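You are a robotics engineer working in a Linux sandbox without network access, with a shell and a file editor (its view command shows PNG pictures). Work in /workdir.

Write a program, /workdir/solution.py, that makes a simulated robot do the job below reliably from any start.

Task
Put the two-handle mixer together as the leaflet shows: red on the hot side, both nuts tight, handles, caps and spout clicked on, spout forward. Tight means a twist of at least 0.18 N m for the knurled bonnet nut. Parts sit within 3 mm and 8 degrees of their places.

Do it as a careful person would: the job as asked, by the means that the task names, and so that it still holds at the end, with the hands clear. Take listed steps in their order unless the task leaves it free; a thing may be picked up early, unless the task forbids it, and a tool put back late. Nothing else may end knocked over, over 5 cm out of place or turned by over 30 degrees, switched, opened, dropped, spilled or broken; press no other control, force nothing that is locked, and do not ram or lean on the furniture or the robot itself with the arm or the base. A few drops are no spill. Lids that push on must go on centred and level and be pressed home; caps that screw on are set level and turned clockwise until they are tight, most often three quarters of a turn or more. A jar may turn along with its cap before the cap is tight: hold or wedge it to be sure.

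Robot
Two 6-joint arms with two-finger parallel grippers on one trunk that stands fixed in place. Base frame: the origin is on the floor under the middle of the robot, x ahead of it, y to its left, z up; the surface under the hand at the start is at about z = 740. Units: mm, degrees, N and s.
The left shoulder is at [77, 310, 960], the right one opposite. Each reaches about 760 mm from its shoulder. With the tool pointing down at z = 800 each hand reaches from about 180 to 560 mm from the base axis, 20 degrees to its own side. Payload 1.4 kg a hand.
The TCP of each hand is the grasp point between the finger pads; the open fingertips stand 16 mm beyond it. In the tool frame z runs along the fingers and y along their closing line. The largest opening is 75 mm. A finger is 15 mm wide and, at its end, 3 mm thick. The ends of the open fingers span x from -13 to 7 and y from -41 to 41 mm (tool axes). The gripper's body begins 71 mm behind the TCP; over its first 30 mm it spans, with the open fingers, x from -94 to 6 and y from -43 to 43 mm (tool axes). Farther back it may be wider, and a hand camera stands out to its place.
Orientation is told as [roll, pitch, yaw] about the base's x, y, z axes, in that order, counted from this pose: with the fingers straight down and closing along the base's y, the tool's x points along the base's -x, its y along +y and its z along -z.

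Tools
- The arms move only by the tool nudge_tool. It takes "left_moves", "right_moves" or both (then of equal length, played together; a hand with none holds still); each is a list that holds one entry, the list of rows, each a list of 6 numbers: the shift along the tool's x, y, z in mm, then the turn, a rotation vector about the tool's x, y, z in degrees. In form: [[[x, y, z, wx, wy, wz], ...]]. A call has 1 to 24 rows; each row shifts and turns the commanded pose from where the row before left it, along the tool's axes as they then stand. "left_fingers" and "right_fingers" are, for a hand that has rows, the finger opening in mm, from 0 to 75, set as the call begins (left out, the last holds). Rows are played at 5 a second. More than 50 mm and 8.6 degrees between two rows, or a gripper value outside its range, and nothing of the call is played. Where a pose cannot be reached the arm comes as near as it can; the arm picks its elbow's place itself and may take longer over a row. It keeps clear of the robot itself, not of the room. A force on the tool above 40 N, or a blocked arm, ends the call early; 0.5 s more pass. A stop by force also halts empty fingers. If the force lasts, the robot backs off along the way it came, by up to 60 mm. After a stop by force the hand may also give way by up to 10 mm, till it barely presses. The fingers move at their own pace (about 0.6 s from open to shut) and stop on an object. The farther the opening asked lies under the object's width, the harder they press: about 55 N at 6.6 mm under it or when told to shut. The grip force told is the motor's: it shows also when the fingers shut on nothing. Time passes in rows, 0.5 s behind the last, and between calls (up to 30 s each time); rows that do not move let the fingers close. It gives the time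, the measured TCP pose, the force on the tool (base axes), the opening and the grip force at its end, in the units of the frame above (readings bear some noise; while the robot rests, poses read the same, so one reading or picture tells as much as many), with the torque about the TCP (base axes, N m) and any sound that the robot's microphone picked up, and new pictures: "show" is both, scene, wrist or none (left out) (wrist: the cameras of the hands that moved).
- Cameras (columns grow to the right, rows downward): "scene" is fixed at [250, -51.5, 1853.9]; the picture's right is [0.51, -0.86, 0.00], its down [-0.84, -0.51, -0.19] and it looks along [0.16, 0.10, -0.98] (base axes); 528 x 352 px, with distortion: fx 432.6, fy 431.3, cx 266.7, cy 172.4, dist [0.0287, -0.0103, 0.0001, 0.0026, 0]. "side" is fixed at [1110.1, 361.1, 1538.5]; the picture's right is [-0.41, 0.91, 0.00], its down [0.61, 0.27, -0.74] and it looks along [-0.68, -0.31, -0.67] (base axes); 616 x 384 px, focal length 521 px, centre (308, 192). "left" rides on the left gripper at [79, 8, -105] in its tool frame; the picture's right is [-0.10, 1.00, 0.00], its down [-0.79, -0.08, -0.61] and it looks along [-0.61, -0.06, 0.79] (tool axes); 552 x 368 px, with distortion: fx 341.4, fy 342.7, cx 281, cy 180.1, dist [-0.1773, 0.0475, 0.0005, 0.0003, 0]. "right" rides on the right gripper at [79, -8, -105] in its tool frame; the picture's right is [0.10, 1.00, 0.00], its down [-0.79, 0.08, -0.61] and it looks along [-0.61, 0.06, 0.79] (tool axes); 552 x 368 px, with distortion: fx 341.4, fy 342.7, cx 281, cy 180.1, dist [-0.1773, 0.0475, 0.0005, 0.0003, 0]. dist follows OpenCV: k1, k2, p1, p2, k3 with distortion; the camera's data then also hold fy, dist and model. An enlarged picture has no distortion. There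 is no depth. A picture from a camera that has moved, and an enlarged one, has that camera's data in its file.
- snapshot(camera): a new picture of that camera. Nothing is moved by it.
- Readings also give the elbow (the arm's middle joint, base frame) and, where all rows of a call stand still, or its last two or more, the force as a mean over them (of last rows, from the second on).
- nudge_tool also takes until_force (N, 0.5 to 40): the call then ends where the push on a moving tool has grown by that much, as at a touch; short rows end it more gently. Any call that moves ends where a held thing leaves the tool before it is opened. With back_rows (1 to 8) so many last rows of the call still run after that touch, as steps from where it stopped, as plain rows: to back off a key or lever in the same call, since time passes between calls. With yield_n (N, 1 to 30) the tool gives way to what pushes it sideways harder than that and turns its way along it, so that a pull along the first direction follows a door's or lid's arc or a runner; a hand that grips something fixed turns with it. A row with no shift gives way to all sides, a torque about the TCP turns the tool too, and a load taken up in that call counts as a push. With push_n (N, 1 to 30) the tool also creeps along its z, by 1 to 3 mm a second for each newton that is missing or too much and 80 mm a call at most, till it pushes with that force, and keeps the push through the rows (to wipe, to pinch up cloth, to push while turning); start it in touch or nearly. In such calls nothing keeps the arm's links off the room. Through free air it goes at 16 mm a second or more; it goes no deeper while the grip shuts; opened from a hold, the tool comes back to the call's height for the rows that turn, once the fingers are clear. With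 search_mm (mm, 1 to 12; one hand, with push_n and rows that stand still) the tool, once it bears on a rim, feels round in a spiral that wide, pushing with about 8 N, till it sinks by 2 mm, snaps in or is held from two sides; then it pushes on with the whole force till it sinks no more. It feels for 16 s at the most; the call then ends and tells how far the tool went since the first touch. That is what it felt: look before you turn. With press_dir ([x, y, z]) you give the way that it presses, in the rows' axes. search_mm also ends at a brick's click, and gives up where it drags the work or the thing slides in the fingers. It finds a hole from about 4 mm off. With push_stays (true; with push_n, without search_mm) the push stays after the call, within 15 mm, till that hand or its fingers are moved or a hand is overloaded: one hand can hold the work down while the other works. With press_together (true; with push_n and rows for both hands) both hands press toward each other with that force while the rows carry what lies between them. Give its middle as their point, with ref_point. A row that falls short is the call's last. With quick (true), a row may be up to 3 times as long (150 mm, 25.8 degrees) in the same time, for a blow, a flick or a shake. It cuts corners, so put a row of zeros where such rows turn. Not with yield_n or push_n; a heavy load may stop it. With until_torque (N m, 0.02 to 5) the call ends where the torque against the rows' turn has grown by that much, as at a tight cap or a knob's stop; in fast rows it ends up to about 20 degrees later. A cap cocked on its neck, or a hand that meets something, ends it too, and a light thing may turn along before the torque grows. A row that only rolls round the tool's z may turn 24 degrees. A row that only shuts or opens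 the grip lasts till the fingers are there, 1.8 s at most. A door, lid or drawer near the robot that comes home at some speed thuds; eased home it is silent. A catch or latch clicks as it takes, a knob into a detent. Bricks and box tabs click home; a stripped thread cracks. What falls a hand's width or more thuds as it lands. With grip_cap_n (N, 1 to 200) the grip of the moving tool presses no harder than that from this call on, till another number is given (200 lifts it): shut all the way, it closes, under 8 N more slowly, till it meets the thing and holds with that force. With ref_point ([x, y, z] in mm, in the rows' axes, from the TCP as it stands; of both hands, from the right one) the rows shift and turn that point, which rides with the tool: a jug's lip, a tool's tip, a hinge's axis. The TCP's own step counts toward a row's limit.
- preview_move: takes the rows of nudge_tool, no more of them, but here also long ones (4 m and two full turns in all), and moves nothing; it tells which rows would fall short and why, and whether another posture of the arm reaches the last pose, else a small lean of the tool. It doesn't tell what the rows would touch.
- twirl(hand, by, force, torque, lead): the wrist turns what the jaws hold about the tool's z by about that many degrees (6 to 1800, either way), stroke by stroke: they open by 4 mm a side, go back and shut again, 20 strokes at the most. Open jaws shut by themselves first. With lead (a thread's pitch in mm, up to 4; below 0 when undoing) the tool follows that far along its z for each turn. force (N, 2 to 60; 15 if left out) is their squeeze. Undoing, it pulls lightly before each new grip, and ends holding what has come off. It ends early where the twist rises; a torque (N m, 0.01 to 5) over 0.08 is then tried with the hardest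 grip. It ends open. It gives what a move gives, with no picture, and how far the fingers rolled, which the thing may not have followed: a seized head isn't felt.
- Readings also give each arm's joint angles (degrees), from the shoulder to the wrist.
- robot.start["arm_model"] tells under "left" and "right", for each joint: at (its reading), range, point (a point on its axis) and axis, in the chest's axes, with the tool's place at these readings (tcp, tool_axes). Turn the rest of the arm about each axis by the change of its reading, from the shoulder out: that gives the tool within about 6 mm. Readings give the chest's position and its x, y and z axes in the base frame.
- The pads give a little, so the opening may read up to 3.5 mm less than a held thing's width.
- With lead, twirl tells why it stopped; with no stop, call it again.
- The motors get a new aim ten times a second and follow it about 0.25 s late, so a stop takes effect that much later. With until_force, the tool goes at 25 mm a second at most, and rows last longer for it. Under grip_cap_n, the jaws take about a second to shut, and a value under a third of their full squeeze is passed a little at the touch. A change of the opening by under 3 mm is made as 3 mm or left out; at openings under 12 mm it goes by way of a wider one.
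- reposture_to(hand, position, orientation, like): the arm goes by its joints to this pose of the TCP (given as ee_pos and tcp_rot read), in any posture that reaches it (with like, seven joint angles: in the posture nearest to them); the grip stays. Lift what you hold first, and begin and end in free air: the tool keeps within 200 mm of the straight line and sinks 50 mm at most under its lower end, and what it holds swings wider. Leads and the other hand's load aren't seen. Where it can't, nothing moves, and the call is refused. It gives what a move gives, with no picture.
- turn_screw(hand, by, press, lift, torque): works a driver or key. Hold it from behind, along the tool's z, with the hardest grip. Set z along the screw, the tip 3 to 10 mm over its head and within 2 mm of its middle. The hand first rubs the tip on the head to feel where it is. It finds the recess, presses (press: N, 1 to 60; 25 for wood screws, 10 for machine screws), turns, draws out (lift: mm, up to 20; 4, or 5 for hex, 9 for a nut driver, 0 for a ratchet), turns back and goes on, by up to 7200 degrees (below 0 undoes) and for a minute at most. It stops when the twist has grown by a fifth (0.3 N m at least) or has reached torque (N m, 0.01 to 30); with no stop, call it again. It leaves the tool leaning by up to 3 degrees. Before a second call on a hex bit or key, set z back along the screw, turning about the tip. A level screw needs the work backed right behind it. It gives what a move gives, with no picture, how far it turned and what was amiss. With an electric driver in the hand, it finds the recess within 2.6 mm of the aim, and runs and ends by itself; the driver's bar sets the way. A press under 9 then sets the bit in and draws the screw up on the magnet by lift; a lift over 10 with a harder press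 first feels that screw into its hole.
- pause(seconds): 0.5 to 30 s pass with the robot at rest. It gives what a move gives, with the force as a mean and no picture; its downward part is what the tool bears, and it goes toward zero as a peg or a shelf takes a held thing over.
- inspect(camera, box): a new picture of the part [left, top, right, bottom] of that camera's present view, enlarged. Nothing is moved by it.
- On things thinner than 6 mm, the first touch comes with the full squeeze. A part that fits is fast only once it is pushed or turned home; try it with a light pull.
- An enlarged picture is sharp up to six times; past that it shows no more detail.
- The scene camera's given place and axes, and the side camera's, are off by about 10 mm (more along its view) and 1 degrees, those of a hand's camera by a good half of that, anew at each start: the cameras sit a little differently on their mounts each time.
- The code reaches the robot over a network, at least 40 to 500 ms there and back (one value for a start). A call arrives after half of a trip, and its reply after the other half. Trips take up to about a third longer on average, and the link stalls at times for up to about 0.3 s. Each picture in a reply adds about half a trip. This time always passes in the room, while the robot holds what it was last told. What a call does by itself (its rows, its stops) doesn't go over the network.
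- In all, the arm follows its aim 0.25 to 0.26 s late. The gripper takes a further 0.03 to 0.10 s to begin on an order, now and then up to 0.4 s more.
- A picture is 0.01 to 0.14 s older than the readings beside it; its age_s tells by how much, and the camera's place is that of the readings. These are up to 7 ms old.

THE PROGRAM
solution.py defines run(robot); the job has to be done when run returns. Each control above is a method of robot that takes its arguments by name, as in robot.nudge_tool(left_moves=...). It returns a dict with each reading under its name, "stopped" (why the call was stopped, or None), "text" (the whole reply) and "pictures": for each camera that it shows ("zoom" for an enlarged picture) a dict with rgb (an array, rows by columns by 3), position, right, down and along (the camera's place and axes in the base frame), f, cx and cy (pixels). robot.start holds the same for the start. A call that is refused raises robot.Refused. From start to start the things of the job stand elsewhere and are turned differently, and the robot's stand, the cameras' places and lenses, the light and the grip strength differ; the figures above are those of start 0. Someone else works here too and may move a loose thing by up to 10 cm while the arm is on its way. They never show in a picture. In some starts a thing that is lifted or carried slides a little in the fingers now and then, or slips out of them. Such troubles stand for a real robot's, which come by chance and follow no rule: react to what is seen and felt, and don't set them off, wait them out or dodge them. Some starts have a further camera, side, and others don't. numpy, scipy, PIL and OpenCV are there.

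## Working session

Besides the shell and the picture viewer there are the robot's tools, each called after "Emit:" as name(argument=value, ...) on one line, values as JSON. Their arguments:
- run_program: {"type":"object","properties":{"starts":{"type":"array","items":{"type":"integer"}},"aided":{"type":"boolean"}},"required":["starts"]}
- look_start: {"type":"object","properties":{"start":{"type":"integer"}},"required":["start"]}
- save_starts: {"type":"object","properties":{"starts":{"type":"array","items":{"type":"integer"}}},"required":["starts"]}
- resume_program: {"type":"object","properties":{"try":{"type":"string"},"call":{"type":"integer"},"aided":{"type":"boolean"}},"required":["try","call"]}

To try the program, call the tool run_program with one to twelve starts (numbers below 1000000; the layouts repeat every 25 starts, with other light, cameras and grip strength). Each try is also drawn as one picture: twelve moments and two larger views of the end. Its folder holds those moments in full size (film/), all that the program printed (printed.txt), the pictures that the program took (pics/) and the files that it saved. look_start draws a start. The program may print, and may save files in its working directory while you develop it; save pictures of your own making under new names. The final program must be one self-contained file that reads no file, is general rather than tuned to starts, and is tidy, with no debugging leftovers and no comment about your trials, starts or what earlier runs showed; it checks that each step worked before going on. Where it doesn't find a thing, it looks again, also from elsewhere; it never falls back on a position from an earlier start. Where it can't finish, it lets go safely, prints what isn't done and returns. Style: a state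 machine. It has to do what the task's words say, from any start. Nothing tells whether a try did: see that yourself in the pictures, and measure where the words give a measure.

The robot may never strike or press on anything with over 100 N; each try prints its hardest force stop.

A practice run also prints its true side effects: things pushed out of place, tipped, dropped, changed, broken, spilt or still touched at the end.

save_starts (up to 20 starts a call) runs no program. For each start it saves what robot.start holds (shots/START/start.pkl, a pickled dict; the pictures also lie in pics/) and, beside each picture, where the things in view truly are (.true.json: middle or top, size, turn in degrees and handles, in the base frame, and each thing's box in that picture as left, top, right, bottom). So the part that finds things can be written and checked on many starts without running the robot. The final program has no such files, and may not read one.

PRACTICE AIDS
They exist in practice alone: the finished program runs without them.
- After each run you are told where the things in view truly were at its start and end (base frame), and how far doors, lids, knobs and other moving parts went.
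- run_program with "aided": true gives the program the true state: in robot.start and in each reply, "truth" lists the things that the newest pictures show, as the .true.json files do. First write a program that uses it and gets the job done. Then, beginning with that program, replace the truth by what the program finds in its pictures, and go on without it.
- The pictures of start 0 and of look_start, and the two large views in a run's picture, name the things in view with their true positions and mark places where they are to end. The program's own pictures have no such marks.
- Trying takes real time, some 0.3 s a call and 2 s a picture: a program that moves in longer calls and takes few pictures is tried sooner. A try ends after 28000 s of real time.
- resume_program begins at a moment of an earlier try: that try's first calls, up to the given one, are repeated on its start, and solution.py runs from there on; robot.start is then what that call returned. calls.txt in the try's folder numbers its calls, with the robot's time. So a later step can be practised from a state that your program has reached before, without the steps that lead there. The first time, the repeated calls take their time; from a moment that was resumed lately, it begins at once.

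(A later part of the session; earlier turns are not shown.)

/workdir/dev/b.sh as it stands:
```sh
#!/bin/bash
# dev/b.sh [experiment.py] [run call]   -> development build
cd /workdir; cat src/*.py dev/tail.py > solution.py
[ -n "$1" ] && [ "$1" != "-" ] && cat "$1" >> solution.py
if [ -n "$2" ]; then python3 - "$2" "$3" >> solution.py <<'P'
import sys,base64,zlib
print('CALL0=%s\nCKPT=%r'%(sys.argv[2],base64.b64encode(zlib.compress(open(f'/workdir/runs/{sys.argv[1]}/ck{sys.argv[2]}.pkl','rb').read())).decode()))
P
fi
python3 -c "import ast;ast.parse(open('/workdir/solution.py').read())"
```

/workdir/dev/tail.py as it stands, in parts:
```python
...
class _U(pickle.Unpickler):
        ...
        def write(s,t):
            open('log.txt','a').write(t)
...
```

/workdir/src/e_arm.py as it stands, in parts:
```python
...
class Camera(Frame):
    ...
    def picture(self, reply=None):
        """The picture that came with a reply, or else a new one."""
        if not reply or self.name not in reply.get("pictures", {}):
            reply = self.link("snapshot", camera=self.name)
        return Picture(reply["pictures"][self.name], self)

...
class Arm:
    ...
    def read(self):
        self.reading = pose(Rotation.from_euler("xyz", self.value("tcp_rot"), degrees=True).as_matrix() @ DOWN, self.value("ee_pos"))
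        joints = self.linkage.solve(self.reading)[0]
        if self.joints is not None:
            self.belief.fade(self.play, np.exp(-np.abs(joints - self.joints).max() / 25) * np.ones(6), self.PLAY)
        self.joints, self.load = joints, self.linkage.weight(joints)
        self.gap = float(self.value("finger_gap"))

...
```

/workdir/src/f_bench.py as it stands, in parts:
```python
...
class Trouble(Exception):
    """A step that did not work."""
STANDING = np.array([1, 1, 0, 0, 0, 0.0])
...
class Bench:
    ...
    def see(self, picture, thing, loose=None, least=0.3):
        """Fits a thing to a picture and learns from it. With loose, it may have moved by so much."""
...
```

```bash
cd /workdir; cat src/d_belief.py src/e_arm.py src/f_bench.py
```

```text
# ---------------------------------------------------------------- what is known, and how well


class Belief:
    """A Kalman filter over the small errors of all frames."""

    def __init__(self):
        self.mean, self.cov = np.zeros(0), np.zeros((0, 0))

    def add(self, sigmas):
        slots = np.arange(len(sigmas)) + len(self.mean)
        self.mean, self.cov = np.r_[self.mean, np.zeros(len(sigmas))], np.pad(self.cov, (0, len(sigmas)))
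        self.loosen(slots, sigmas)
        return slots

    def loosen(self, slots, sigmas):
        self.cov[slots, slots] += np.square(sigmas)

    def fade(self, slots, keep, sigmas):
        """Lets errors be partly forgotten and drawn anew."""
        self.mean[slots] *= keep
        self.cov[slots] *= np.reshape(keep, (-1, 1))
        self.cov[:, slots] *= keep
        self.loosen(slots, np.sqrt(1 - np.square(keep)) * sigmas)

    def relation(self, a, b, state=None):
        """Frame b as seen from frame a (None: the room), and how that changes with the state."""
        state = self.mean if state is None else state
        A, B = np.eye(4) if a is None else a.at(state), b.at(state)
        T = inverse(A) @ B
        slope = np.zeros((6, len(state)))
        of_a, of_b = set() if a is None else a.depends(), b.depends()
        for slot in of_a ^ of_b:
            nudged = state.copy()
            nudged[slot] += 0.01
            D = inverse(T) @ (inverse(a.at(nudged)) @ B if slot in of_a else inverse(A) @ b.at(nudged))
            slope[:, slot] = np.r_[D[:3, 3], np.degrees([D[2, 1] - D[1, 2], D[0, 2] - D[2, 0], D[1, 0] - D[0, 1]]) / 2] * 100
        return T, slope

    def spread(self, a, b):
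        T, slope = self.relation(a, b)
        return T, slope @ self.cov @ slope.T

    def surprise(self, a, b, fit, doubt):
        """The squared distance, in standard deviations, of a fit from what was believed."""
        T, spread = self.spread(a, b)
        spread = spread + doubt
        pull = fit.pull - fit.weight @ untwist(inverse(fit.T) @ T)
        move = np.linalg.solve(fit.weight + np.linalg.inv(spread), pull)
        return float(move @ np.linalg.solve(spread, move))

    def update(self, a, b, fit, doubt):
        soften = np.linalg.inv(np.eye(6) + fit.weight @ doubt)
        weight, pull, state = soften @ fit.weight, soften @ fit.pull, self.mean
        for _ in range(4):
            T, slope = self.relation(a, b, state)
            off = untwist(inverse(fit.T) @ T) - slope @ (state - self.mean)
            gain = self.cov @ slope.T @ np.linalg.inv(np.eye(6) + weight @ slope @ self.cov @ slope.T)
            last, state = state, self.mean + gain @ (pull - weight @ off)
            if np.abs(state - last).max() < 0.5:
                break
        self.mean = state
        self.cov = self.cov - gain @ weight @ slope @ self.cov
        self.cov = (self.cov + self.cov.T) / 2


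class Frame:
    """A pose that rides on a parent frame (None: the room), with six errors in the belief."""

    def __init__(self, belief, parent, base, sigmas):
        self.belief, self.parent, self.base = belief, parent, base
        self.slots = belief.add(sigmas)

    def at(self, state):
        local = self.base @ twist(state[self.slots])
        return local if self.parent is None else self.parent.at(state) @ local

    def depends(self):
        return set(self.slots) | (set() if self.parent is None else self.parent.depends())

    @property
    def T(self):
        return self.at(self.belief.mean)

    @property
    def local(self):
        return self.base @ twist(self.belief.mean[self.slots])

    def put(self, parent, base, sigmas):
        """Forgets the old pose."""
        self.parent, self.base = parent, base
        self.belief.fade(self.slots, np.zeros(6), sigmas)

    def loosen(self, sigmas):
        self.belief.loosen(self.slots, sigmas)

    def hand_over(self, parent, sigmas):
        """Makes the frame ride on another parent from where it is now."""
        belief = self.belief
        self.base, slope = belief.relation(parent, self)
        change = np.eye(len(belief.mean))
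        change[self.slots] = slope
        self.parent, belief.mean[self.slots], belief.cov = parent, 0, change @ belief.cov @ change.T
        self.loosen(sigmas)


class Thing(Frame):
    def __init__(self, belief, name, shape, base, sigmas):
        super().__init__(belief, None, base, sigmas)
        self.name, self.shape = name, shape

    @property
    def skin(self):
        return apply(self.T, self.shape.skin)

# ---------------------------------------------------------------- the robot


class Link:
    """Calls the robot and keeps its latest readings."""

    def __init__(self, robot):
        self.robot, self.readings, self.arms, self.heard = robot, dict(robot.start), [], ""

    def __call__(self, tool, **arguments):
        reply = getattr(self.robot, tool)(**arguments)
        self.readings.update(reply)
        self.heard += f" {reply['heard']}" if reply.get("heard") else ""
        for arm in self.arms:
            arm.read()
        return reply

    def wait(self):
        """Waits till both arms have come to rest."""
        for _ in range(4):
            before = [arm.reading[:3, 3] for arm in self.arms]
            self("pause", seconds=0.5)
            if all(length(arm.reading[:3, 3] - place) < 0.35 for arm, place in zip(self.arms, before)):
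                return


class Camera(Frame):
    def __init__(self, link, belief, name, arm, sigmas):
        data = link.readings["pictures"][name]
        U, _, V = np.linalg.svd(np.c_[data["right"], data["down"], data["along"]])
        T = pose(U @ V, data["position"])
        super().__init__(belief, arm, T if arm is None else inverse(arm.reading) @ T, sigmas)
        self.link, self.name, self.first = link, name, Picture(data, self)

    def picture(self, reply=None):
        """The picture that came with a reply, or else a new one."""
        if not reply or self.name not in reply.get("pictures", {}):
            reply = self.link("snapshot", camera=self.name)
        return Picture(reply["pictures"][self.name], self)

    def enlarged(self, corner, size):
        corner = np.clip(corner, 0, self.first.size - size)
        reply = self.link("inspect", camera=self.name, box=[int(v) for v in (*corner, *(corner + size))])
        return Picture(reply["pictures"]["zoom"], self)

    def close_up(self, points, margin=12):
        """An enlarged picture of what lies round some points of the room."""
        pixels, whole = self.first.project(apply(inverse(self.T), points)), self.first.size
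        size = whole * np.clip(((np.ptp(pixels, axis=0) + 2 * margin) / whole).max(), 0.17, 0.9)
        return self.enlarged((pixels.min(0) + pixels.max(0) - size) / 2, size)


class Arm:
    """An arm that is told true poses; the belief turns them into what its motors must read."""

    SAG = np.array([0, 0.05, 0.18, 0.45, 1.1, 0])         # degrees for each N m
    PLAY = np.array([0.04, 0.06, 0.08, 0.2, 0.2, 0.3])

    def __init__(self, link, belief, name):
        self.link, self.belief, self.name, self.side = link, belief, name, SIDES[name]
        self.linkage = Linkage(self.side, link.readings["chest position"][2])
        self.offsets = belief.add([1, 1, 1, 2, 2, 3])
        self.sag = belief.add([0, 0.04, 0.1, 0.25, 0.4, 0])
        self.stand = belief.add([8, 8, 6])
        self.play = belief.add(self.PLAY)
        self.joints, self.lag = None, np.zeros(6)
        self.read()
        self.command = self.reading
        self.camera = Camera(link, belief, name, self, [5.5, 5.5, 5.5, 0.4, 0.4, 0.4])
        link.arms.append(self)

    def value(self, key):
        return np.array(self.link.readings[f"{self.name}_{key}"], float)

    def read(self):
        self.reading = pose(Rotation.from_euler("xyz", self.value("tcp_rot"), degrees=True).as_matrix() @ DOWN, self.value("ee_pos"))
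        joints = self.linkage.solve(self.reading)[0]
        if self.joints is not None:
            self.belief.fade(self.play, np.exp(-np.abs(joints - self.joints).max() / 25) * np.ones(6), self.PLAY)
        self.joints, self.load = joints, self.linkage.weight(joints)
        self.gap = float(self.value("finger_gap"))

    def bend(self, state, load):
        return state[self.offsets] + state[self.play] + (self.SAG + state[self.sag]) * load

    def at(self, state):
        return shift(*state[self.stand]) @ self.linkage.forward(self.joints + self.bend(state, self.load))[0]

    def depends(self):
        return {*self.offsets, *self.sag[1:5], *self.stand, *self.play}

    @property
    def T(self):
        return self.at(self.belief.mean)

    def joints_for(self, T):
        joints = self.linkage.solve(shift(*-self.belief.mean[self.stand]) @ T)[0]
        return joints - self.bend(self.belief.mean, self.linkage.weight(joints))

    def room(self, T):
        """By how much a true pose stays within reach."""
        joints, room = self.linkage.solve(shift(*-self.belief.mean[self.stand]) @ T)
        joints = joints - self.belief.mean[self.offsets]
        return min(room, (joints - Linkage.LOW).min(), (Linkage.HIGH - joints).min())

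    def facing(self, place):
        return bearing(np.asarray(place)[:2] - self.linkage.foot[:2])

    def command_for(self, T, push=None, point=None):
        """The command under which the hand stays at T while it exerts push (force, torque) at point."""
        joints = self.joints_for(T) + self.lag
        if push is not None:
            torques = self.linkage.jacobian(joints, T[:3, 3] if point is None else point) @ push
            joints = joints + torques * (1 / Linkage.STIFFNESS + self.SAG)
        return self.linkage.forward(joints)[0]

    def drive(self, commands, fingers=None, show=None, **options):
        """Plays commands, one a row. Gives the last reply; its "stopped" tells of any early end."""
        for first in range(0, len(commands), 24):
            chunk = commands[first:first + 24]
            rows = [untwist(inverse(a) @ b).round(4).tolist() for a, b in zip([self.command] + chunk, chunk)]
            arguments = {f"{self.name}_moves": [rows], **options}
            if fingers is not None:
                arguments[f"{self.name}_fingers"] = float(np.clip(fingers, 0, 75))
            if show and first + 24 >= len(commands):
                arguments["show"] = show
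            reply = self.link("nudge_tool", **arguments)
            self.command = chunk[-1]
            if not reply["stopped"] and "out of reach" in reply["text"]:
                reply["stopped"] = "out of reach"
            if reply["stopped"]:
                self.command, self.lag = self.reading, np.zeros(6)
                break
        return reply

    def move(self, *targets, step=25, turn=8, rest=0, push=None, point=None, **options):
        """Goes straight from pose to pose."""
        commands = [self.command]
        for T in targets:
            commands += between(commands[-1], self.command_for(T, push, point), step, turn)
            commands.append(commands[-1])
        return self.drive(commands[1:-1] + [commands[-1]] * rest, **options)

    def stay(self, rows=3, **options):
        return self.drive([self.command] * rows, **options)

    def miss(self, T, point=(0, 0, 0)):
        """How far a point of the hand lies from where the pose T would put it."""
        return apply(self.T, point) - apply(T, point)

    def trim(self, T, point, gain):
        """Works off a small sideways miss with the wrist, which sticks less than the big joints."""
        levers = 1000 * self.linkage.jacobian(self.joints, apply(self.reading, point))[3:5, :2]
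        self.lag[3:5] -= gain * np.degrees(np.linalg.solve(levers.T, self.miss(T, point)[:2])).clip(-0.8, 0.8)

    def settle(self, T, point, across=0.5, upright=1.5, tries=8):
        """Works against the joints' friction till a point of the hand is where the pose T puts it."""
        for count in range(tries + 1):
            miss = self.miss(T, point)
            if length(miss[:2]) < across and abs(miss[2]) < upright or count == tries:
                dbg('settle', count, miss.round(1), self.lag.round(1))
                return miss
            if length(miss[:2]) < 3 and abs(miss[2]) < upright:
                self.trim(T, point, 0.9)
            else:
                self.lag = np.clip(self.lag + 0.7 * (self.joints_for(T) - self.joints), -2.5, 2.5)
            self.move(T, step=3, rest=1)

# ---------------------------------------------------------------- the bench: looking and finding ways


class Trouble(Exception):
    """A step that did not work."""


STANDING = np.array([1, 1, 0, 0, 0, 0.0])
TIP = np.array([0, 0, 16.0])
FIXTURES = (Shape().hull(box((700, -450, TABLE), (900, 450, TABLE + 260)))     # the leaflet,
            .hull(box((-100, -430, TABLE), (145, 430, 835)))                   # the robot's beam
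            .hull(box((-100, -350, TABLE), (100, 350, 1000))))                 # and what stands on it


class Bench:
    """The arms, the things on the table, and how to look at them and move between them."""

    def __init__(self, robot):
        self.link, self.belief = Link(robot), Belief()
        self.arms = {name: Arm(self.link, self.belief, name) for name in SIDES}
        self.scene = Camera(self.link, self.belief, "scene", None, [10, 10, 15, 1, 1, 1])
        self.things = {}

    # looking

    def note(self, name, shape, T, sigmas, camera):
        """Enters a thing where a camera shows it: as sure as sigmas against that camera, and no surer in the room."""
        if name not in self.things:
            self.things[name] = Thing(self.belief, name, shape, T, np.zeros(6))
        thing, seen = self.things[name], inverse(camera.T) @ T
        thing.put(None, T, [100, 100, *sigmas[2:]])
        sight, weight = unit(inverse(seen)[:3, 3]), np.zeros((6, 6))
        weight[:3, :3] = (np.eye(3) - np.outer(sight, sight)) / sigmas[0] ** 2
        self.belief.update(camera, thing, Fit(seen, weight, np.zeros(6), 1.0), np.zeros((6, 6)))
        return thing

    def blockers(self, picture, thing, T):
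        """The things that may stand between a picture's camera and a thing."""
        back, found = inverse(picture.camera.T), []
        middle, radius = thing.shape.ball
        middle = apply(T, middle)
        for other in self.things.values():
            place = back @ other.T
            centre, size = other.shape.ball
            centre = apply(place, centre)
            along = np.clip(centre @ middle / (middle @ middle), 0, 1)
            if other is not thing and length(centre - along * middle) < size + radius:
                found.append((other.shape, place))
        return found + [(finger_shape(round(arm.gap, 1)), back @ arm.T) for arm in self.arms.values()]

    def see(self, picture, thing, loose=None, least=0.3):
        """Fits a thing to a picture and learns from it. With loose, it may have moved by so much."""
        T, spread = self.belief.spread(picture.camera, thing)
        blockers, best = self.blockers(picture, thing, T), None
        for slack in [np.zeros(6)] + ([] if loose is None else [loose]):
            fit = locate(picture, thing.shape, T, 1.5 * spread + np.diag(np.maximum(slack, 0.3) ** 2), blockers)
            doubt = fit.doubt(thing.shape, picture)
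            moved = fit.score > least and self.belief.surprise(picture.camera, thing, fit, doubt) > 22
            if fit.score > least and (slack is loose or not moved):
                best, least = (fit, doubt, moved), fit.score + 0.07
            if least > 0.62:
                break
        if best:
            fit, doubt, moved = best
            if moved:
                thing.loosen(loose)
            self.belief.update(picture.camera, thing, fit, doubt)
        return best is not None

    def see_fingers(self, arm, picture):
        T, spread = self.belief.spread(arm.camera, arm)
        fit = locate(picture, finger_shape(arm.gap), T, spread + np.eye(6) * 0.05)
        if fit.score > 0.45:
            self.belief.update(arm.camera, arm, fit, np.eye(6) * 0.08**2)
        return fit.score > 0.45

    # finding ways

    def clearance(self, arm, poses, gap=None, ignore=(), floor=True, load=None):
        """For each pose, how near the hand, and what it carries, would come to anything (30 at most)."""
        hand = hand_shape(round(arm.gap if gap is None else gap), arm.side)
        corners = np.concatenate(hand.faces)
        if load is not None:
            corners = np.r_[corners, apply(load.local, load.shape.skin[::3])]
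        low, high = corners.min(0) - 30, corners.max(0) + 30
        points = [thing.skin for thing in self.things.values() if thing not in ignore and thing.parent is not arm]
        if self.other(arm) not in ignore:
            points.append(apply(self.other(arm).T, hand_shape(75, -arm.side).skin[::3]))
        points = np.concatenate(points)
        least = []
        for T in poses:
            near, placed = apply(inverse(T), points), apply(T, corners)
            near = near[((near > low) & (near < high)).all(1)]
            gaps = [hand.distance(near), FIXTURES.distance(placed), placed[:, 2] - TABLE if floor else [], [30]]
            if load is not None:
                near = apply(inverse(load.local), near)
                middle, radius = load.shape.ball
                gaps.append(load.shape.distance(near[length(near - middle) < radius + 30]))
            least.append(np.concatenate(gaps).min())
        return np.array(least)

    def carried(self, arm):
        return next((thing for thing in self.things.values() if thing.parent is arm), None)

    def route(self, arm, goal, gap=None):
        """The corners of a clear way to the goal that stays within reach."""
        start, load, best = arm.T, self.carried(arm), (-np.inf, None)

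        def raised(T, height):
            T = shift(z=max(height - T[2, 3], 0)) @ T
            for _ in range(30):
                if arm.room(T) > 8:
                    break
                T = shift(*(5 * unit(arm.linkage.foot[:2] - T[:2, 3]))) @ T
            return T

        ends = self.clearance(arm, [start, goal], gap, load=load)
        low = min(start[2, 3], goal[2, 3])
        for rise in (0, 25, 50, 80, 110, 150, 190, 230):
            corners = [raised(start, low + rise), raised(goal, low + rise), goal] if rise else [goal]
            way = [T for a, b in zip([start] + corners, corners) for T in between(a, b, 10, 6)]
            from_ends = np.array([[length(untwist(inverse(T) @ end)) for end in (start, goal)] for T in way])
            wanted = np.minimum(18, (ends - 1 + 0.25 * from_ends).min(1))
            reach = min(arm.room(T) for T in way[::2]) - min(4, arm.room(start) - 1)
            worth = min((self.clearance(arm, way, gap, load=load) - wanted).min(), reach)
            if worth > best[0]:
                best = worth, corners
            if worth >= 0:
                break
        if best[0] < -10:
            raise Trouble(f"the {arm.name} hand finds no clear way")
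        corners = best[1]
        return [T for before, T in zip([start] + corners, corners) if T is goal or length(untwist(inverse(before) @ T)) > 1]

    def travel(self, arm, goal, fingers=None, **options):
        arm.lag = np.zeros(6)
        reply = arm.move(*self.route(arm, goal, max(arm.gap, fingers or 0)), fingers=fingers, **options)
        if reply["stopped"]:
            raise Trouble(f"the {arm.name} hand was stopped on its way")
        return reply

    def park(self, arm):
        home = pose(aim(20 * arm.side, 0), (240, 450 * arm.side, TABLE + 235))
        if length(arm.T[:3, 3] - home[:3, 3]) > 45:
            self.travel(arm, home, step=40)

    def other(self, arm):
        return next(other for other in self.arms.values() if other is not arm)

    def watch(self, arm, target):
        """Sets a free hand's camera to look at a point from its own side of the table; gives the picture."""
        choices = [(yaw * arm.side, lean, 400) for lean in (40, 30) for yaw in (-70, -80, -60, -90, -50)]
        return self.view(arm, target, [(yaw - arm.facing(target), lean, distance) for yaw, lean, distance in choices], 75)

    def viewpoint(self, arm, target, yaw, lean, distance):
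        """The hand's pose from which its camera sees a point, a little in front of the fingers."""
        R, mount = aim(yaw, lean), arm.camera.local
        return pose(R, target - R @ apply(mount, distance * unit(np.array([0, -0.17, 1]))))

    def view(self, arm, target, choices, fingers=None):
        """Goes to the first free viewpoint of the choices (yaw from the arm's own, lean, distance); gives its picture."""
        for yaw, lean, distance in choices:
            T = self.viewpoint(arm, target, arm.facing(target) + yaw, lean, distance)
            if arm.room(T) > 12 and self.clearance(arm, [T], fingers)[0] > 25:
                return arm.camera.picture(self.travel(arm, T, fingers, step=35, rest=3, show="wrist"))
        return None

    def close_in(self, arm, thing, hold, gap):
        """Brings the open fingers round a thing; hold() gives their pose from what is known of it."""
        reply = self.travel(arm, hold() @ shift(z=-45), gap, rest=3, show="wrist")
        for back in (32, 14, 0):
            if back and not self.see(arm.camera.picture(reply), thing, 8 * STANDING):
                raise Trouble(f"the {thing.name} is not where it was")
            T, reply = hold() @ shift(z=-back), None
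            if arm.move(T, step=6, rest=1)["stopped"] or length(arm.settle(T, TIP, 1.3 + back / 20, 1.5 + back / 10, 4)) > 6:
                raise Trouble(f"the fingers do not get round the {thing.name}")

    def withdraw(self, arm):
        """Opens a hand a little and takes it straight out of whatever it is near."""
        if self.clearance(arm, [arm.T])[0] < 15:
            arm.lag = np.zeros(6)
            arm.move(arm.T, step=6, rest=3, fingers=arm.gap + 12)
            back = arm.T @ shift(z=-15)
            arm.move(back, shift(z=30) @ back, step=8)
```

```bash
cd /workdir; cat src/g_survey.py src/h_body.py
```

```text
# ---------------------------------------------------------------- finding things on the table

CORNER, EXTENT = np.array([150, -560]), np.array([560, 1120])
HUES = {"red": (358, 18, 0.45), "blue": (219, 20, 0.25), "green": (127, 32, 0.3), "teal": (180, 20, 0.4), "brass": (48, 13, 0.3)}
PAINTS = {"hot": "red", "cold": "blue"}

# From above: the height of a part's top face, the radii of its edges, the colours between two radii, and the least score.
LOOKS = {
    "handle": (31, [21.2], [("paint", 0, 6), ("pale", 11, 19)], 0.25),
    "bell": (49, [18.2, 6.6], [("pale", 8, 16)], 0.36),
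    "nut": (17, [15.9, 6.5], [("black", 0, 5), ("bright", 8, 14)], 0.4),
    "cartridge": (28, [11.4], [("brass", 6, 11), ("paint", 0, 8)], 0.11),
    "cap": (15, [10.7], [("paint", 5, 9)], 0.27),
    "seat": (8, [8.1], [("black", 0, 7), ("bright", 11, 15)], 0.33),
}


def ramp(value, zero, one):
    return np.clip((value - zero) / (one - zero), 0, 1)


class Plan:
    """What undistorted pictures show at some height, seen from above at one pixel a millimetre."""

    def __init__(self, pictures, height):
        image = np.full((*EXTENT, 3), 128, np.float32)
        for picture in pictures:
            T = inverse(picture.camera.T) @ shift(*CORNER, TABLE + height)
            lens = np.r_[np.c_[np.diag(picture.focal), picture.centre], [UP]]
            cv2.warpPerspective(picture.image, lens @ T[:3, [1, 0, 3]], image.shape[1::-1], image,
                                cv2.INTER_LINEAR | cv2.WARP_INVERSE_MAP, cv2.BORDER_TRANSPARENT)
        self.image, self.hsv = image, cv2.split(cv2.cvtColor(image / 255, cv2.COLOR_RGB2HSV))

    def colour(self, name):
        hue, saturation, value = self.hsv
        if name == "black":
            return ramp(value, 0.4, 0.25) * ramp(saturation * value, 0.15, 0.08)
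        if name == "bright":
            return ramp(value, 0.2, 0.35)
        if name == "pale":
            return ramp(saturation, 0.3, 0.2) * ramp(value, 0.3, 0.4)
        middle, width, least = HUES[name]
        return ramp(np.abs(wrap(hue - middle)), width, 0.6 * width) * ramp(saturation, least, least + 0.1) * ramp(value, 0.1, 0.2)

    def share(self, colour, inner, outer):
        """For each pixel, how much of the band round it has the colour."""
        radius = np.hypot(*np.mgrid[-outer:outer + 1, -outer:outer + 1])
        band = (radius >= inner) & (radius <= outer)
        return cv2.filter2D(self.colour(colour), -1, band / band.sum()).clip(0)

    def roundness(self, radius):
        """For each pixel, how well edges run round it at this radius."""
        y, x = np.mgrid[-24:25, -24:25]
        band, angle = np.exp(-((np.hypot(x, y) - radius) / 0.9) ** 2), 2 * np.arctan2(y, x)
        return sum(cv2.filter2D(self.grain[..., i], -1, wave(angle) * band / band.sum())
                   for i, wave in enumerate((np.cos, np.sin))).clip(0)

    @cached_property
    def grain(self):
        return edge_grain(self.image)

    @staticmethod
    def peaks(score, least):
        """The best places of a score, each as (score, xy)."""
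        spots = np.argwhere((score == cv2.dilate(score, np.ones((15, 15)))) & (score > least))
        return sorted(((score[tuple(spot)], CORNER + spot) for spot in spots), key=lambda peak: -peak[0])[:10]

    def parts(self, kind, paint):
        _, radii, bands, least = LOOKS[kind]
        edges = np.prod([self.roundness(radius) for radius in radii], 0) ** (1 / len(radii))
        shares = [ramp(self.share(paint if colour == "paint" else colour, *band), 0, 0.7) for colour, *band in bands]
        return self.peaks(edges * np.sqrt(np.prod(shares, 0)), least)

    def trays(self, colour):
        """Both ways that the tray of this colour may lie."""
        mask = cv2.morphologyEx((self.colour(colour) > 0.5).astype(np.uint8), cv2.MORPH_OPEN, np.ones((5, 5)))
        outlines = [each for each in cv2.findContours(mask, cv2.RETR_EXTERNAL, cv2.CHAIN_APPROX_SIMPLE)[0] if cv2.contourArea(each) > 20000]
        if not outlines:
            return []
        middle, size, angle = cv2.minAreaRect(max(outlines, key=cv2.contourArea)[..., ::-1].copy())
        return [flat(*(CORNER + middle), TABLE, angle + 90 * (size[0] > size[1]) + turn) for turn in (0, 180)]

    def bodies(self):
        """The poses of the body that a red and a blue patch, taken for its labels, would give."""
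        reds, blues = (self.peaks(cv2.GaussianBlur(self.colour(colour), (0, 0), 12), 0.08) for colour in PAINTS.values())
        pairs = [(abs(length(blue - red) - 152), red, blue) for _, red in reds for _, blue in blues]
        return [flat(*(red + blue) / 2, TABLE, bearing(blue - red)) @ shift(y=42.7)
                for miss, red, blue in sorted(pairs, key=lambda pair: pair[0]) if miss < 20]


def kind_of(name):
    return name.split()[-1]


class Surveyor:
    """Finds the body, the trays and the loose parts."""

    def __init__(self, bench):
        self.bench, self.things = bench, bench.things

    def tiles(self):
        """Enlarged pictures of the scene camera that cover the table."""
        camera = self.bench.scene
        spots = apply(inverse(camera.T), np.mgrid[170:671:20, -520:521:20, TABLE:TABLE + 101:100].reshape(3, -1).T)
        size = camera.first.size // 4
        cells = np.unique(camera.first.project(spots[camera.first.shows(spots)]) // size, axis=0)
        return [camera.enlarged(cell * size - 2, size + 4) for cell in cells]

    def find_body(self, pictures):
        bench, camera = self.bench, pictures[0].camera
        if "body" in self.things:
            body = self.things["body"]
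            if bench.see(camera.close_up(body.skin, 4), body, 8 * STANDING):
                return True
        for T in Plan(pictures, 37.6).bodies()[:3]:
            body = bench.note("body", BODY, T, [3, 3, 0, 0, 0, 3], camera)
            if bench.see(camera.close_up(body.skin, 4), body):
                return True
        return False

    def footing(self, place, radius):
        """How high a part stands at a place, and how far that may be off in height and tilt."""
        for colour in SOCKETS.keys() & self.things.keys():
            inside = ((108, 118) - np.abs(apply(inverse(self.things[colour].T), (*place, TABLE))[:2])).min()
            if abs(inside) < radius:
                return TABLE + TRAY_FLOOR * (inside > 0), [2.5, 9, 9]
            if inside > 0:
                return TABLE + TRAY_FLOOR, [0.3, 1, 1]
        return TABLE, [0.3, 1, 1]

    def standing_parts(self, pictures):
        """The places of the upright parts beside the body, by kind and colour."""
        back, taken, found = inverse(self.things["body"].T), [], {}
        for kind, (height, radii, bands, _) in LOOKS.items():
            plan = Plan(pictures, height + 2)
            for side in PAINTS if any(band[0] == "paint" for band in bands) else [""]:
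                places = found[f"{side} {kind}".strip()] = []
                for _, place in plan.parts(kind, PAINTS.get(side)):
                    beside = (np.abs(apply(back, (*place, TABLE))[:2]) > (125, 55)).any()
                    if beside and all(length(place - other) > size + radii[0] - 4 for other, size in taken):
                        places.append(place)
                        taken.append((place, radii[0]))
        return found

    def find_trays(self, pictures, found):
        plan, cartridges = Plan(pictures, 9), found["hot cartridge"] + found["cold cartridge"]
        for colour, sockets in SOCKETS.items():
            socket, poses = (*next(iter(sockets.values())), 0), plan.trays(colour)
            if colour in self.things:
                poses = [T for T in poses if T[:3, 0] @ self.things[colour].T[:3, 0] > 0]
            if poses:
                T = min(poses, key=lambda T: min([length(apply(T, socket)[:2] - place) for place in cartridges] + [T[0, 0] + 30]))
                self.bench.note(colour, tray_shape(colour), T, [2, 2, 0, 0, 0, 1], pictures[0].camera)

    def find_parts(self, pictures, found, names):
        """Enters the named parts that the pictures show, and gives their names."""
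        camera, seen = pictures[0].camera, []
        for name in names:
            kind, side = kind_of(name), -1 if name.startswith("cold") else 1
            places = found.get(name, found.get(kind, [])[:2])
            if kind in found and len(places) == 1 and sum(kind_of(other) == kind for other in names) > 1:
                places = [place for place in places if place[1] * side > 0]
            if places:
                place = places[0] if name in found else max(places, key=lambda place: place[1] * side)
                height, sigmas = self.footing(place, LOOKS[kind][1][0])
                self.bench.note(name, SHAPES[kind], flat(*place, height), [1.5, 1.5, *sigmas, 3], camera)
                seen.append(name)
        return seen

    def find_socketed(self, names):
        """Enters the rod and the spout where their trays hold them."""
        seen = []
        for colour in SOCKETS.keys() & self.things.keys():
            for name in SOCKETS[colour].keys() & set(names) - {"hot cartridge", "cold cartridge"}:
                T = self.things[colour].T @ shift(*SOCKETS[colour][name], TRAY_FLOOR)
                self.bench.note(name, SHAPES[name], T, [2, 2, 1, 2, 2, 4], self.bench.scene)
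                seen.append(name)
        return seen

    def survey(self, names):
        """Looks over the whole table for the body and the named parts; forgets those that it does not find."""
        for arm in self.bench.arms.values():
            self.bench.park(arm)
        pictures = self.tiles()
        if not self.find_body(pictures):
            raise Trouble("the body is not to be seen")
        found = self.standing_parts(pictures)
        self.find_trays(pictures, found)
        seen = self.find_parts(pictures, found, names) + self.find_socketed(names)
        for name in set(names) - set(seen):
            self.things.pop(name, None)
        return found


# ---------------------------------------------------------------- drawing the body near

WORKPLACE = np.array([300.0, 0.0])
FACING = -90.0


def grasp_pose(T, height, yaw, lean):
    """The hand's pose that puts its fingertips on a thing's axis at some height."""
    R = aim(yaw, lean)
    return pose(R, apply(T, (0, 0, height)) - 16 * R[:, 2])


class Hauler:
    """Slides the heavy body over the table, round the loose parts, and turns it to face the robot."""

    def __init__(self, bench):
        self.bench, self.body = bench, bench.things["body"]

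    @property
    def place(self):
        T = self.body.T
        return np.array([T[0, 3], T[1, 3], bearing(T[:3, 0])])

    @property
    def ready(self):
        x, y, yaw = self.place
        return 230 < x < 365 and abs(y) < 130 and abs(wrap(yaw - FACING)) < 15

    def crowding(self, places, yaw):
        """For each place, the cost of the body standing there."""
        points = np.concatenate([apply(thing.T, thing.shape.edges[::3, :3]) for thing in self.bench.things.values()
                                 if self.body not in (thing, thing.parent)])
        points = points[points[:, 2] < TABLE + 40, :2]
        local = np.abs((points - places[:, None]) @ rot((0, 0, yaw))[:2, :2]) - (125, 56)
        gap = (length(local.clip(0)) + local.max(2).clip(None, 0)).min(1)
        return (30 - gap).clip(0) ** 2 / 20

    def plan(self):
        """The way to a place near the robot where there is room to turn, and the angle to turn by."""
        x, y, yaw = self.place
        xs, ys = np.arange(max(x, 340), 244, -10), y + np.arange(-250, 251, 10)
        cost, came = np.abs(ys - y) * 5, []
        turns = [wrap(FACING - yaw)] + ([wrap(FACING - yaw) - 360 * np.sign(wrap(FACING - yaw))] if abs(wrap(FACING - yaw)) > 150 else [])
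        best = (np.inf,)
        for row, at in enumerate(xs):
            places = np.c_[np.full(len(ys), at), ys]
            steps = cost + 0.01 * (ys[:, None] - ys) ** 2 + 1e6 * (np.abs(ys[:, None] - ys) > 21)
            came.append(steps.argmin(1))
            cost = steps.min(1) + self.crowding(places, yaw)
            for turn in turns if at < 341 else []:
                sweep = np.max([self.crowding(places, yaw + u * turn) for u in np.linspace(0, 1, 10)], 0)
                total = cost + 3 * sweep + 3 * self.crowding(places, FACING) + 0.02 * length(places - WORKPLACE) ** 2
                if total.min() < best[0]:
                    best = total.min(), row, total.argmin(), turn
        _, last, column, turn = best
        way = []
        for row in range(last, -1, -1):
            way.insert(0, (xs[row], ys[column], yaw))
            column = came[row][column]
        return np.array(way), turn

    def choose_hold(self, way, holds, height, gap):
        """The best of some (yaw, lean) for either hand to take the body along a way."""
        best, T = (-np.inf, None), self.body.T
        for arm in self.bench.arms.values():
            for yaw, lean in holds:
                hold = grasp_pose(T, height, yaw, lean)
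                along = [flat(x, y, TABLE, turned) @ inverse(T) @ hold for x, y, turned in (way[len(way) // 2], way[-1])]
                room = min(arm.room(each) for each in [hold, hold @ shift(z=-40)] + along)
                if room > 8:
                    clear = self.bench.clearance(arm, [hold, hold @ shift(z=-15)], gap).min()
                    worth = 4 * min(clear, 5) + 0.3 * min(room, 30) - 0.2 * lean - 0.05 * abs(wrap(yaw - arm.facing(T[:3, 3])))
                    if worth > best[0] and clear > -4:
                        best = worth, (arm, inverse(T) @ hold)
        if best[1] is None:
            raise Trouble("the body is out of reach")
        return best[1]

    def slide(self, arm, way):
        """Takes the gripped body along a way, bearing some of its weight and pushing just as hard as its friction asks."""
        grip, push, stops = inverse(self.body.T) @ arm.T, np.array([0, 0, 5, 0, 0, 0.0]), 0
        for x, y, yaw in way:
            for _ in range(8):
                reply = arm.move(flat(x, y, TABLE, yaw) @ grip, push=push, point=self.body.T[:3, 3] + 30 * UP, step=12)
                behind = np.array([x, y, yaw]) - self.place
                behind[2] = wrap(behind[2])
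                push[[0, 1, 5]] += (0.2, 0.2, 0.05) * behind
                stops += bool(reply["stopped"])
                dbg('slide', self.place.round(1), behind.round(1), push.round(2), self.body.T[2, 3].round(1), arm.value('contact_force'), arm.gap)
                if stops > 2 or arm.gap < 20 or length(push[:2]) > 20 or abs(push[5]) > 2.2:
                    return
                if length(behind[:2]) < 7 and abs(behind[2]) < 5:
                    break

    def shove(self, way, holds, height, gap):
        bench, body = self.bench, self.body
        arm, grip = self.choose_hold(way, holds, height, gap)
        bench.park(bench.other(arm))
        bench.close_in(arm, body, lambda: body.T @ grip, gap)
        arm.stay(4, fingers=0, grip_cap_n=200)
        body.hand_over(arm, np.zeros(6))
        try:
            self.slide(arm, way)
        finally:
            x, y, yaw = self.place
            body.put(None, flat(x, y, TABLE, yaw), [4, 4, 0, 0, 0, 8])
        arm.move(arm.T, rest=2)
        arm.stay(3, fingers=gap)
        arm.move(arm.T @ shift(z=-60))

    def draw_near(self):
        way, turn = self.plan()
        self.shove(way, [(yaw, lean) for yaw in range(-120, 121, 10) for lean in range(0, 46, 8)], 58, 50)

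    def square_up(self):
        way, turn = self.plan()
        start, end = self.place, way[-1] + (0, 0, turn)
        way = np.linspace(start, end, math.ceil(max(abs(turn) / 6, length(end[:2] - start[:2]) / 10)) + 1)
        self.shove(way, [(start[2] + 180 * k, 0) for k in range(2)], 41, 75)
```

```bash
cd /workdir; cat src/i_parts.py src/j_job.py
```

```text
# ---------------------------------------------------------------- taking parts and putting them in


@dataclass
class Kind:
    tip: float          # how high up the part the fingertips hold it
    width: float        # its width there
    squeeze: float
    lean: float         # the lean of the hand that suits it
    lift: float         # the rise that frees it from its holder
    entry: float        # its foot's height over the table where it meets its partner,
    rest: float         # where the hand can lower it to,
    home: float         # and where it is in place
    partner: str = ""   # the part that it goes onto, if not the body
    fastening: str = ""


KINDS = {
    "seat": Kind(5, 16.2, 8, 5, 15, 86, 81, 52),
    "cartridge": Kind(35, 11.4, 200, 25, 35, 86, 62, 62),
    "nut": Kind(6, 32.4, 55, 0, 15, 124, 83, 78, "cartridge", "screw"),
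    "bell": Kind(30, 45, 30, 15, 15, 124, 52, 52, "cartridge"),
    "handle": Kind(12, 43.4, 200, 10, 15, 124, 109, 108, "cartridge", "press"),
    "cap": Kind(10, 22, 200, 5, 15, 139, 133, 132.5, "handle", "press"),
    "spout": Kind(52, 16.4, 200, 25, 50, 76.5, 53, 52, "", "press"),
    "rod": Kind(88, 13, 30, 25, 50, 74, 52, 52),
}
SLIDING = np.array([0.3, 5, 5, 8, 1, 3])    # how a part can slide between the pads
PROBES = [(0, 0), (0, 0), (0, 1.3), (0, -1.3), (1.2, 0), (-1.2, 0), (0, 2.6), (0, -2.6)]


class Fitter:
    """One part on its way from the table into the mixer."""

    def __init__(self, bench, name):
        self.bench, self.part, self.body = bench, bench.things[name], bench.things["body"]
        side = name.split()[0]
        self.kind = KINDS[kind_of(name)]
        self.site = WELLS.get(side, GUIDE if name == "rod" else (0, 0))
        self.partner = bench.things[f"{side} {self.kind.partner}"] if self.kind.partner else None
        self.arm, self.watchers, self.turn, self.origin = None, [], 0.0, self.part.T

    def target(self, height, turn=0.0):
        """The part's pose on the axis that it goes onto."""
        if self.partner:
            return self.partner.T @ flat(0, 0, height - KINDS[self.kind.partner].home, turn)
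        return self.body.T @ flat(*self.site, height, turn)

    def hand_at(self, height, aside=(0, 0)):
        return self.target(height, self.turn) @ shift(*aside) @ inverse(self.part.local)

    @property
    def height(self):
        return (inverse(self.target(0)) @ self.part.T)[2, 3]

    @property
    def held(self):
        return self.kind.width - 4.5 < self.arm.gap < self.kind.width + 2.5

    # taking it

    def hold(self, T, yaw, lean):
        """The hand's pose for the part at T. A leaning hand goes a little farther, for its pads narrow toward their ends."""
        farther = rot((0, 0, yaw)) @ (0.1 * max(lean - 20, 0), 0, 3 * math.sin(math.radians(lean)) - 1)
        return shift(*farther) @ grasp_pose(T, self.kind.tip, yaw, lean)

    def best_turn(self, arm, grip):
        """What it is worth, and how the part is best turned, to put it in when held by grip."""
        kind, best = self.kind, (-np.inf, 0.0)
        around = [thing for thing in self.bench.things.values() if thing is self.part or thing is self.body
                  or thing.parent is self.body and length(thing.local[:2, 3] - self.site) < 10]
        options = []
        for turn in [0.0] if self.part.name == "spout" else np.arange(-180, 180, 10.0):
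            holds = [self.target(height, turn) @ grip for height in (kind.entry + 15, kind.rest)]
            askew = abs(wrap(bearing(holds[0][:3, 1]) - 90 - arm.facing(holds[0][:3, 3])))
            room = min(arm.room(T) for T in holds) if askew < 100 else 0
            if room > 8:
                options.append((0.2 * min(room, 30) - 0.05 * askew, turn, holds))
        for worth, turn, holds in sorted(options, key=lambda option: -option[0]):
            if worth > best[0]:
                clear = self.bench.clearance(arm, holds, kind.width + 8, around).min()
                best = max(best, (worth + 2 * min(clear - 8, 0), turn))
        return best

    def choose_grasp(self):
        """The hand, its yaw and lean, and the opening that suit both the taking and the putting in."""
        bench, kind, T = self.bench, self.kind, self.part.T
        options, best = [], (-np.inf,)
        for arm in bench.arms.values():
            facing = arm.facing(T[:3, 3])
            for lean in range(0, 51, 5):
                placing = None
                for yaw in [bearing(T[:3, 1])] if self.part.name == "spout" else facing + np.arange(-90, 91, 15):
                    hold = self.hold(T, yaw, lean)
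                    room = min(arm.room(each) for each in (hold, shift(z=kind.lift) @ hold, hold @ shift(z=-45)))
                    if room > 8:
                        placing = placing or self.best_turn(arm, inverse(T) @ hold)
                        worth = placing[0] + 0.2 * min(room, 25) - 0.25 * abs(lean - kind.lean) - 0.05 * abs(wrap(yaw - facing))
                        options += [(worth + 0.25 * spare, arm, yaw, lean, min(kind.width + spare, 75)) for spare in (22, 14, 8)]
        for worth, arm, yaw, lean, gap in sorted(options, key=lambda option: -option[0]):
            if worth > best[0]:
                hold = self.hold(T, yaw, lean)
                clear = bench.clearance(arm, [hold @ shift(z=-back) for back in (0, 12, 30)], gap, (self.part,), False).min()
                if worth + 2 * min(clear - 7, 0) > best[0]:
                    best = worth + 2 * min(clear - 7, 0), arm, yaw, lean, gap, clear
        if len(best) == 1:
            raise Trouble(f"the {self.part.name} is out of reach")
        dbg('grasp', self.part.name, best[1].name, round(best[2]), best[3:])
        return best[1:5]

    def grip(self, arm, yaw, lean, gap):
        bench, part = self.bench, self.part
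        self.arm = arm
        bench.close_in(arm, part, lambda: self.hold(part.T, yaw, lean), gap)
        arm.stay(7, fingers=0, grip_cap_n=self.kind.squeeze)
        dbg('shut', arm.gap, arm.value('gripper_force'))
        if not self.held:
            raise Trouble(f"the fingers missed the {part.name}")
        self.origin, T = part.T, inverse(arm.T) @ part.T
        R = T[:3, :3] @ rot((0, 0, bearing(-T[1, :3])))
        R = rot(np.degrees(np.cross(R[:, 0], (0, -1, 0)))) @ R
        middle = apply(T, self.kind.tip * UP) * (1, 0, 1)
        part.put(arm, pose(R, middle - self.kind.tip * R[:, 2]), [0.2, 1.2, 1.2, 3, 0.5, 2])

    def fetch(self):
        arm, *grasp = self.choose_grasp()
        self.grip(arm, *grasp)
        start, point = arm.T, self.part.local[:3, 3]
        for rise in np.linspace(0, self.kind.lift, 4)[1:]:
            stopped = arm.move(shift(z=rise) @ start, step=4)["stopped"]
            dbg('lift', rise, arm.miss(shift(z=rise) @ start, point), arm.value('contact_force'))
            if stopped or not self.held:
                raise Trouble(f"the {self.part.name} does not come along")
            arm.trim(shift(z=rise) @ start, point, 0.5)

    # putting it in

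    def look(self):
        """Learns from close pictures how the part lies in the fingers and where it has to go."""
        bench, seen = self.bench, False
        for arm in self.watchers:
            site = apply(self.target(0), np.r_[circle(18, self.kind.entry - 25), circle(18, self.kind.entry)])
            picture = arm.camera.close_up(np.r_[self.part.skin, site])
            placed = bench.see(picture, self.body)
            if self.partner:
                placed |= bench.see(picture, self.partner)
            seen |= bench.see(picture, self.part, SLIDING, 0.22) and placed
        if not seen or not self.held:
            raise Trouble(f"the {self.part.name} is not to be seen over its place")

    def offer(self):
        """Carries the part to just above its place, where the free hand's camera watches from the side."""
        bench, arm, above = self.bench, self.arm, self.kind.entry + 15
        self.turn = self.best_turn(arm, inverse(self.part.local))[1]
        bench.travel(arm, self.hand_at(above), rest=1)
        side_view = bench.watch(bench.other(arm), self.target(above)[:3, 3])
        if not bench.see(arm.camera.picture(), self.body, 8 * STANDING):
            raise Trouble("the body is not where it was")
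        if side_view:
            bench.see(side_view, self.body)
        self.watchers = [arm] + ([bench.other(arm)] if side_view else [])
        self.look()

    def lower(self, aside):
        """Lets the part down till it rests on something."""
        arm, kind, height = self.arm, self.kind, self.height
        while height > self.height - 9 and height > kind.rest - 14:
            height -= 6 if kind.rest + 6 < self.height < kind.entry - 6 else 3
            stopped = arm.move(self.hand_at(height, aside), step=3)["stopped"]
            dbg('lower %.1f' % height, (inverse(self.target(0, self.turn)) @ self.part.T)[:3, 3].round(1), arm.value('contact_force'))
            if stopped or not self.held:
                raise Trouble(f"the {self.part.name} was stopped or lost on its way in")
            if self.height > height + 6:
                continue
            arm.trim(self.hand_at(self.height, aside), self.part.local[:3, 3], 0.4)

    def insert(self):
        arm, kind, above = self.arm, self.kind, self.kind.entry + 4
        self.bench.link.heard = ""
        for aside in PROBES:
            arm.move(self.hand_at(above, aside), step=4, rest=1)
            self.bench.link.wait()
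            self.look()
            arm.move(self.hand_at(above, aside), step=4, rest=1)
            arm.settle(self.hand_at(above, aside), self.part.local[:3, 3], 0.45)
            lag = arm.lag.copy()
            self.lower(aside)
            if self.height < kind.rest + min(3, 0.6 * (kind.entry - kind.rest)):
                return
            above, arm.lag = self.height + 6, lag
        raise Trouble(f"the {self.part.name} does not go in")

    def press(self):
        """Pushes straight down, harder and harder, till the part snaps on."""
        arm, link, point = self.arm, self.bench.link, self.part.T[:3, 3]
        T, arm.lag = arm.T, np.zeros(6)
        for force in range(8, 54, 3):
            if "snap" in link.heard or arm.value("contact_force")[2] > 37:
                break
            stopped = arm.move(T, push=np.array([0, 0, -force, 0, 0, 0]), point=point, step=4, rest=1)["stopped"]
            dbg('press', force, arm.miss(T, TIP), arm.value('contact_force'))
            if stopped or not self.held:
                break
        arm.move(T, step=6)
        return "snap" in link.heard

    def screw(self):
        """Runs the nut down in half turns of the upright hand, and pulls it tight."""
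        arm, kind = self.arm, self.kind
        facing, turned, free = arm.facing(self.target(0)[:3, 3]), 0.0, []

        def hand(yaw, low=0.0):
            return grasp_pose(self.target(max(kind.rest - turned * 1.5 / 360, kind.home) - low), kind.tip, yaw, 0)

        def arc(first, last, low=0.0):
            return [arm.command_for(hand(yaw, low)) for yaw in np.linspace(first, last, int(abs(last - first) / 8.2) + 2)[1:]]

        def yaw_now():
            return facing + wrap(bearing(arm.T[:3, 1]) - 90 - facing)

        self.let_go(52)
        while turned < 2000:
            arm.move(hand(yaw_now()), step=6)
            arm.drive(arc(yaw_now(), facing + 88))
            arm.settle(hand(facing + 88), TIP, 1.0, 1.5, 4)
            arm.stay(5, fingers=0, grip_cap_n=kind.squeeze)
            if not self.held:
                raise Trouble(f"the fingers missed the {self.part.name}")
            first = yaw_now()
            arm.move(hand(first, 3))
            stopped = arm.drive(arc(facing + 88, facing - 80, 3), until_torque=0.2)["stopped"]
            twist_read, tight = arm.value("wrist_torque")[2], False
            dbg('stroke', round(first - yaw_now()), twist_read, arm.miss(hand(yaw_now()), TIP), arm.gap)
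            if stopped and free:
                yaw = yaw_now()
                for extra in np.arange(4, 25, 2.0):
                    arm.move(hand(yaw - extra, 2), rest=1)
                    dbg('extra', extra, round(yaw - yaw_now(), 1), arm.value("wrist_torque")[2])
                    tight = arm.value("wrist_torque")[2] - np.median(free) > 0.28
                    if tight or yaw_now() < facing - 100:
                        break
            elif not stopped:
                free.append(twist_read)
            turned += first - yaw_now()
            arm.move(hand(yaw_now()))
            arm.stay(3, fingers=52)
            if tight:
                dbg('tight', turned)
                return True
        return False

    def let_go(self, gap):
        arm = self.arm
        if self.part.parent is arm:
            arm.move(arm.T, step=4)
            arm.stay(4, fingers=gap)
            self.part.put(self.body, inverse(self.body.T) @ self.target(self.kind.home), [0.3, 0.3, 0.3, 0.5, 0.5, 0.5])

    def inspect(self):
        """Backs off and looks at the part in its place; gives how far it is from home, or None if it is not there."""
        bench, arm, part = self.bench, self.arm, self.part
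        back = arm.T @ shift(z=-10)
        bench.see(arm.camera.picture(arm.move(back, shift(z=40) @ back, step=8, rest=3, show="wrist")), self.body, 8 * STANDING)
        if kind_of(part.name) == "seat":
            return np.zeros(6)
        part.loosen([0.2, 0.2, 3, 1, 1, 4])
        seen = False
        for watcher in self.watchers:
            picture = watcher.camera.close_up(part.skin, 45)
            bench.see(picture, self.body)
            seen |= bench.see(picture, part, np.array([2, 2, 8, 5, 5, 10]))
        return untwist(inverse(self.body.T @ flat(*self.site, self.kind.home)) @ part.T) if seen else None


# ---------------------------------------------------------------- the job

STEPS = [f"{side} {kind}" for kind in ("seat", "cartridge", "nut", "bell", "handle", "cap") for side in WELLS] + ["spout", "rod"]
VIEWS = [(0, 10, 300), (-40, 10, 260), (35, 30, 260), (-25, 30, 230), (40, 5, 250), (0, 0, 240)]


class Job:
    """The state machine: each state does one thing, checks it, and gives the next state."""

    def __init__(self, robot):
        self.robot, self.bench = robot, Bench(robot)
        self.surveyor, self.todo, self.troubles = Surveyor(self.bench), list(STEPS), Counter()
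        self.fitter, self.studied = None, None

    def run(self, state):
        while state:
            try:
                state = state()
            except (Trouble, self.robot.Refused) as trouble:
                print(f"Trouble: {trouble}.")
                state = self.recover if state != self.give_up else None
        print("Not done: " + ", ".join(self.todo) + "." if self.todo else "The mixer is put together.")

    def begin(self):
        for arm in self.bench.arms.values():
            self.bench.see_fingers(arm, arm.camera.first)
        return self.survey

    def survey(self):
        self.fitter = None
        self.surveyor.survey(self.todo)
        hauler = Hauler(self.bench)
        if not self.todo:
            return None
        if self.studied is None or hauler.ready and length(hauler.place - self.studied) > 80:
            return self.study
        return self.fetch if hauler.ready else self.haul

    def study(self):
        """Both hands look at the body from several sides, which shows the arms' errors."""
        bench, body = self.bench, self.bench.things["body"]
        for arm in bench.arms.values():
            bench.park(bench.other(arm))
            for yaw, lean, distance in VIEWS if self.studied is None else VIEWS[1:4]:
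                choices = [(yaw * arm.side, more, distance) for more in range(lean, 50, 8)]
                picture = bench.view(arm, apply(body.T, 50 * UP), choices, 75)
                if picture:
                    bench.see(picture, body, 5 * STANDING)
        self.studied = Hauler(bench).place
        return self.survey

    def haul(self):
        hauler = Hauler(self.bench)
        self.troubles["haul"] += 1
        if self.troubles["haul"] > 10:
            return self.give_up
        if hauler.place[0] > 365:
            hauler.draw_near()
        else:
            hauler.square_up()
        return self.survey

    def fetch(self):
        bench, name = self.bench, self.todo[0]
        if name not in bench.things:
            raise Trouble(f"the {name} is not to be seen")
        bench.see(bench.scene.close_up(bench.things[name].skin), bench.things[name], 3 * STANDING)
        self.fitter = Fitter(bench, name)
        self.fitter.fetch()
        return self.offer

    def offer(self):
        self.fitter.offer()
        return self.insert

    def insert(self):
        self.fitter.insert()
        return self.fasten

    def fasten(self):
        fitter = self.fitter
        if fitter.kind.fastening == "press" and not (fitter.press() or fitter.press()):
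            raise Trouble(f"the {fitter.part.name} does not snap on")
        if fitter.kind.fastening == "screw" and not fitter.screw():
            raise Trouble(f"the {fitter.part.name} does not get tight")
        return self.check

    def check(self):
        fitter = self.fitter
        fitter.let_go(fitter.kind.width + 14)
        off = fitter.inspect()
        dbg('INSPECT', fitter.part.name, off)
        if off is None:
            raise Trouble(f"the {fitter.part.name} is not in its place")
        self.todo.pop(0)
        return self.survey

    def recover(self):
        step = self.todo[0] if self.todo else "end"
        self.troubles[step] += 1
        if self.troubles[step] > 4:
            return self.give_up
        fitter = self.fitter
        if fitter and fitter.arm and fitter.part.parent is fitter.arm:
            if fitter.held:
                fitter.arm.move(shift(z=30) @ fitter.arm.T, step=6)
                return self.offer
            self.bench.things.pop(fitter.part.name)
        for arm in self.bench.arms.values():
            self.bench.withdraw(arm)
        return self.survey

    def give_up(self):
        return None


def run(robot):
    job = Job(robot)
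    job.run(job.begin)
```

```bash
cd /workdir; python3 - <<'E'
import re
p='src/i_parts.py';s=open(p).read()
s=s.replace('''        if not bench.see(arm.camera.picture(), self.body, 8 * STANDING):
            raise Trouble("the body is not where it was")
        if side_view:
            bench.see(side_view, self.body)
''','''        pictures = ([side_view] if side_view else []) + [arm.camera.picture()]
        if not sum(bench.see(picture, self.body, 8 * STANDING) for picture in pictures):
            raise Trouble("the body is not where it was")
''')
open(p,'w').write(s)
E
dev/b.sh -; ls runs | tail -8; df -h /workdir | tail -1; du -sh runs
```

```text
031_start22
031_start23
031_start8
032_start0
033_start0
033_start16
033_start20
033_start6
/dev/vda        252G  2.5G   79G   3% /
906M	runs
```

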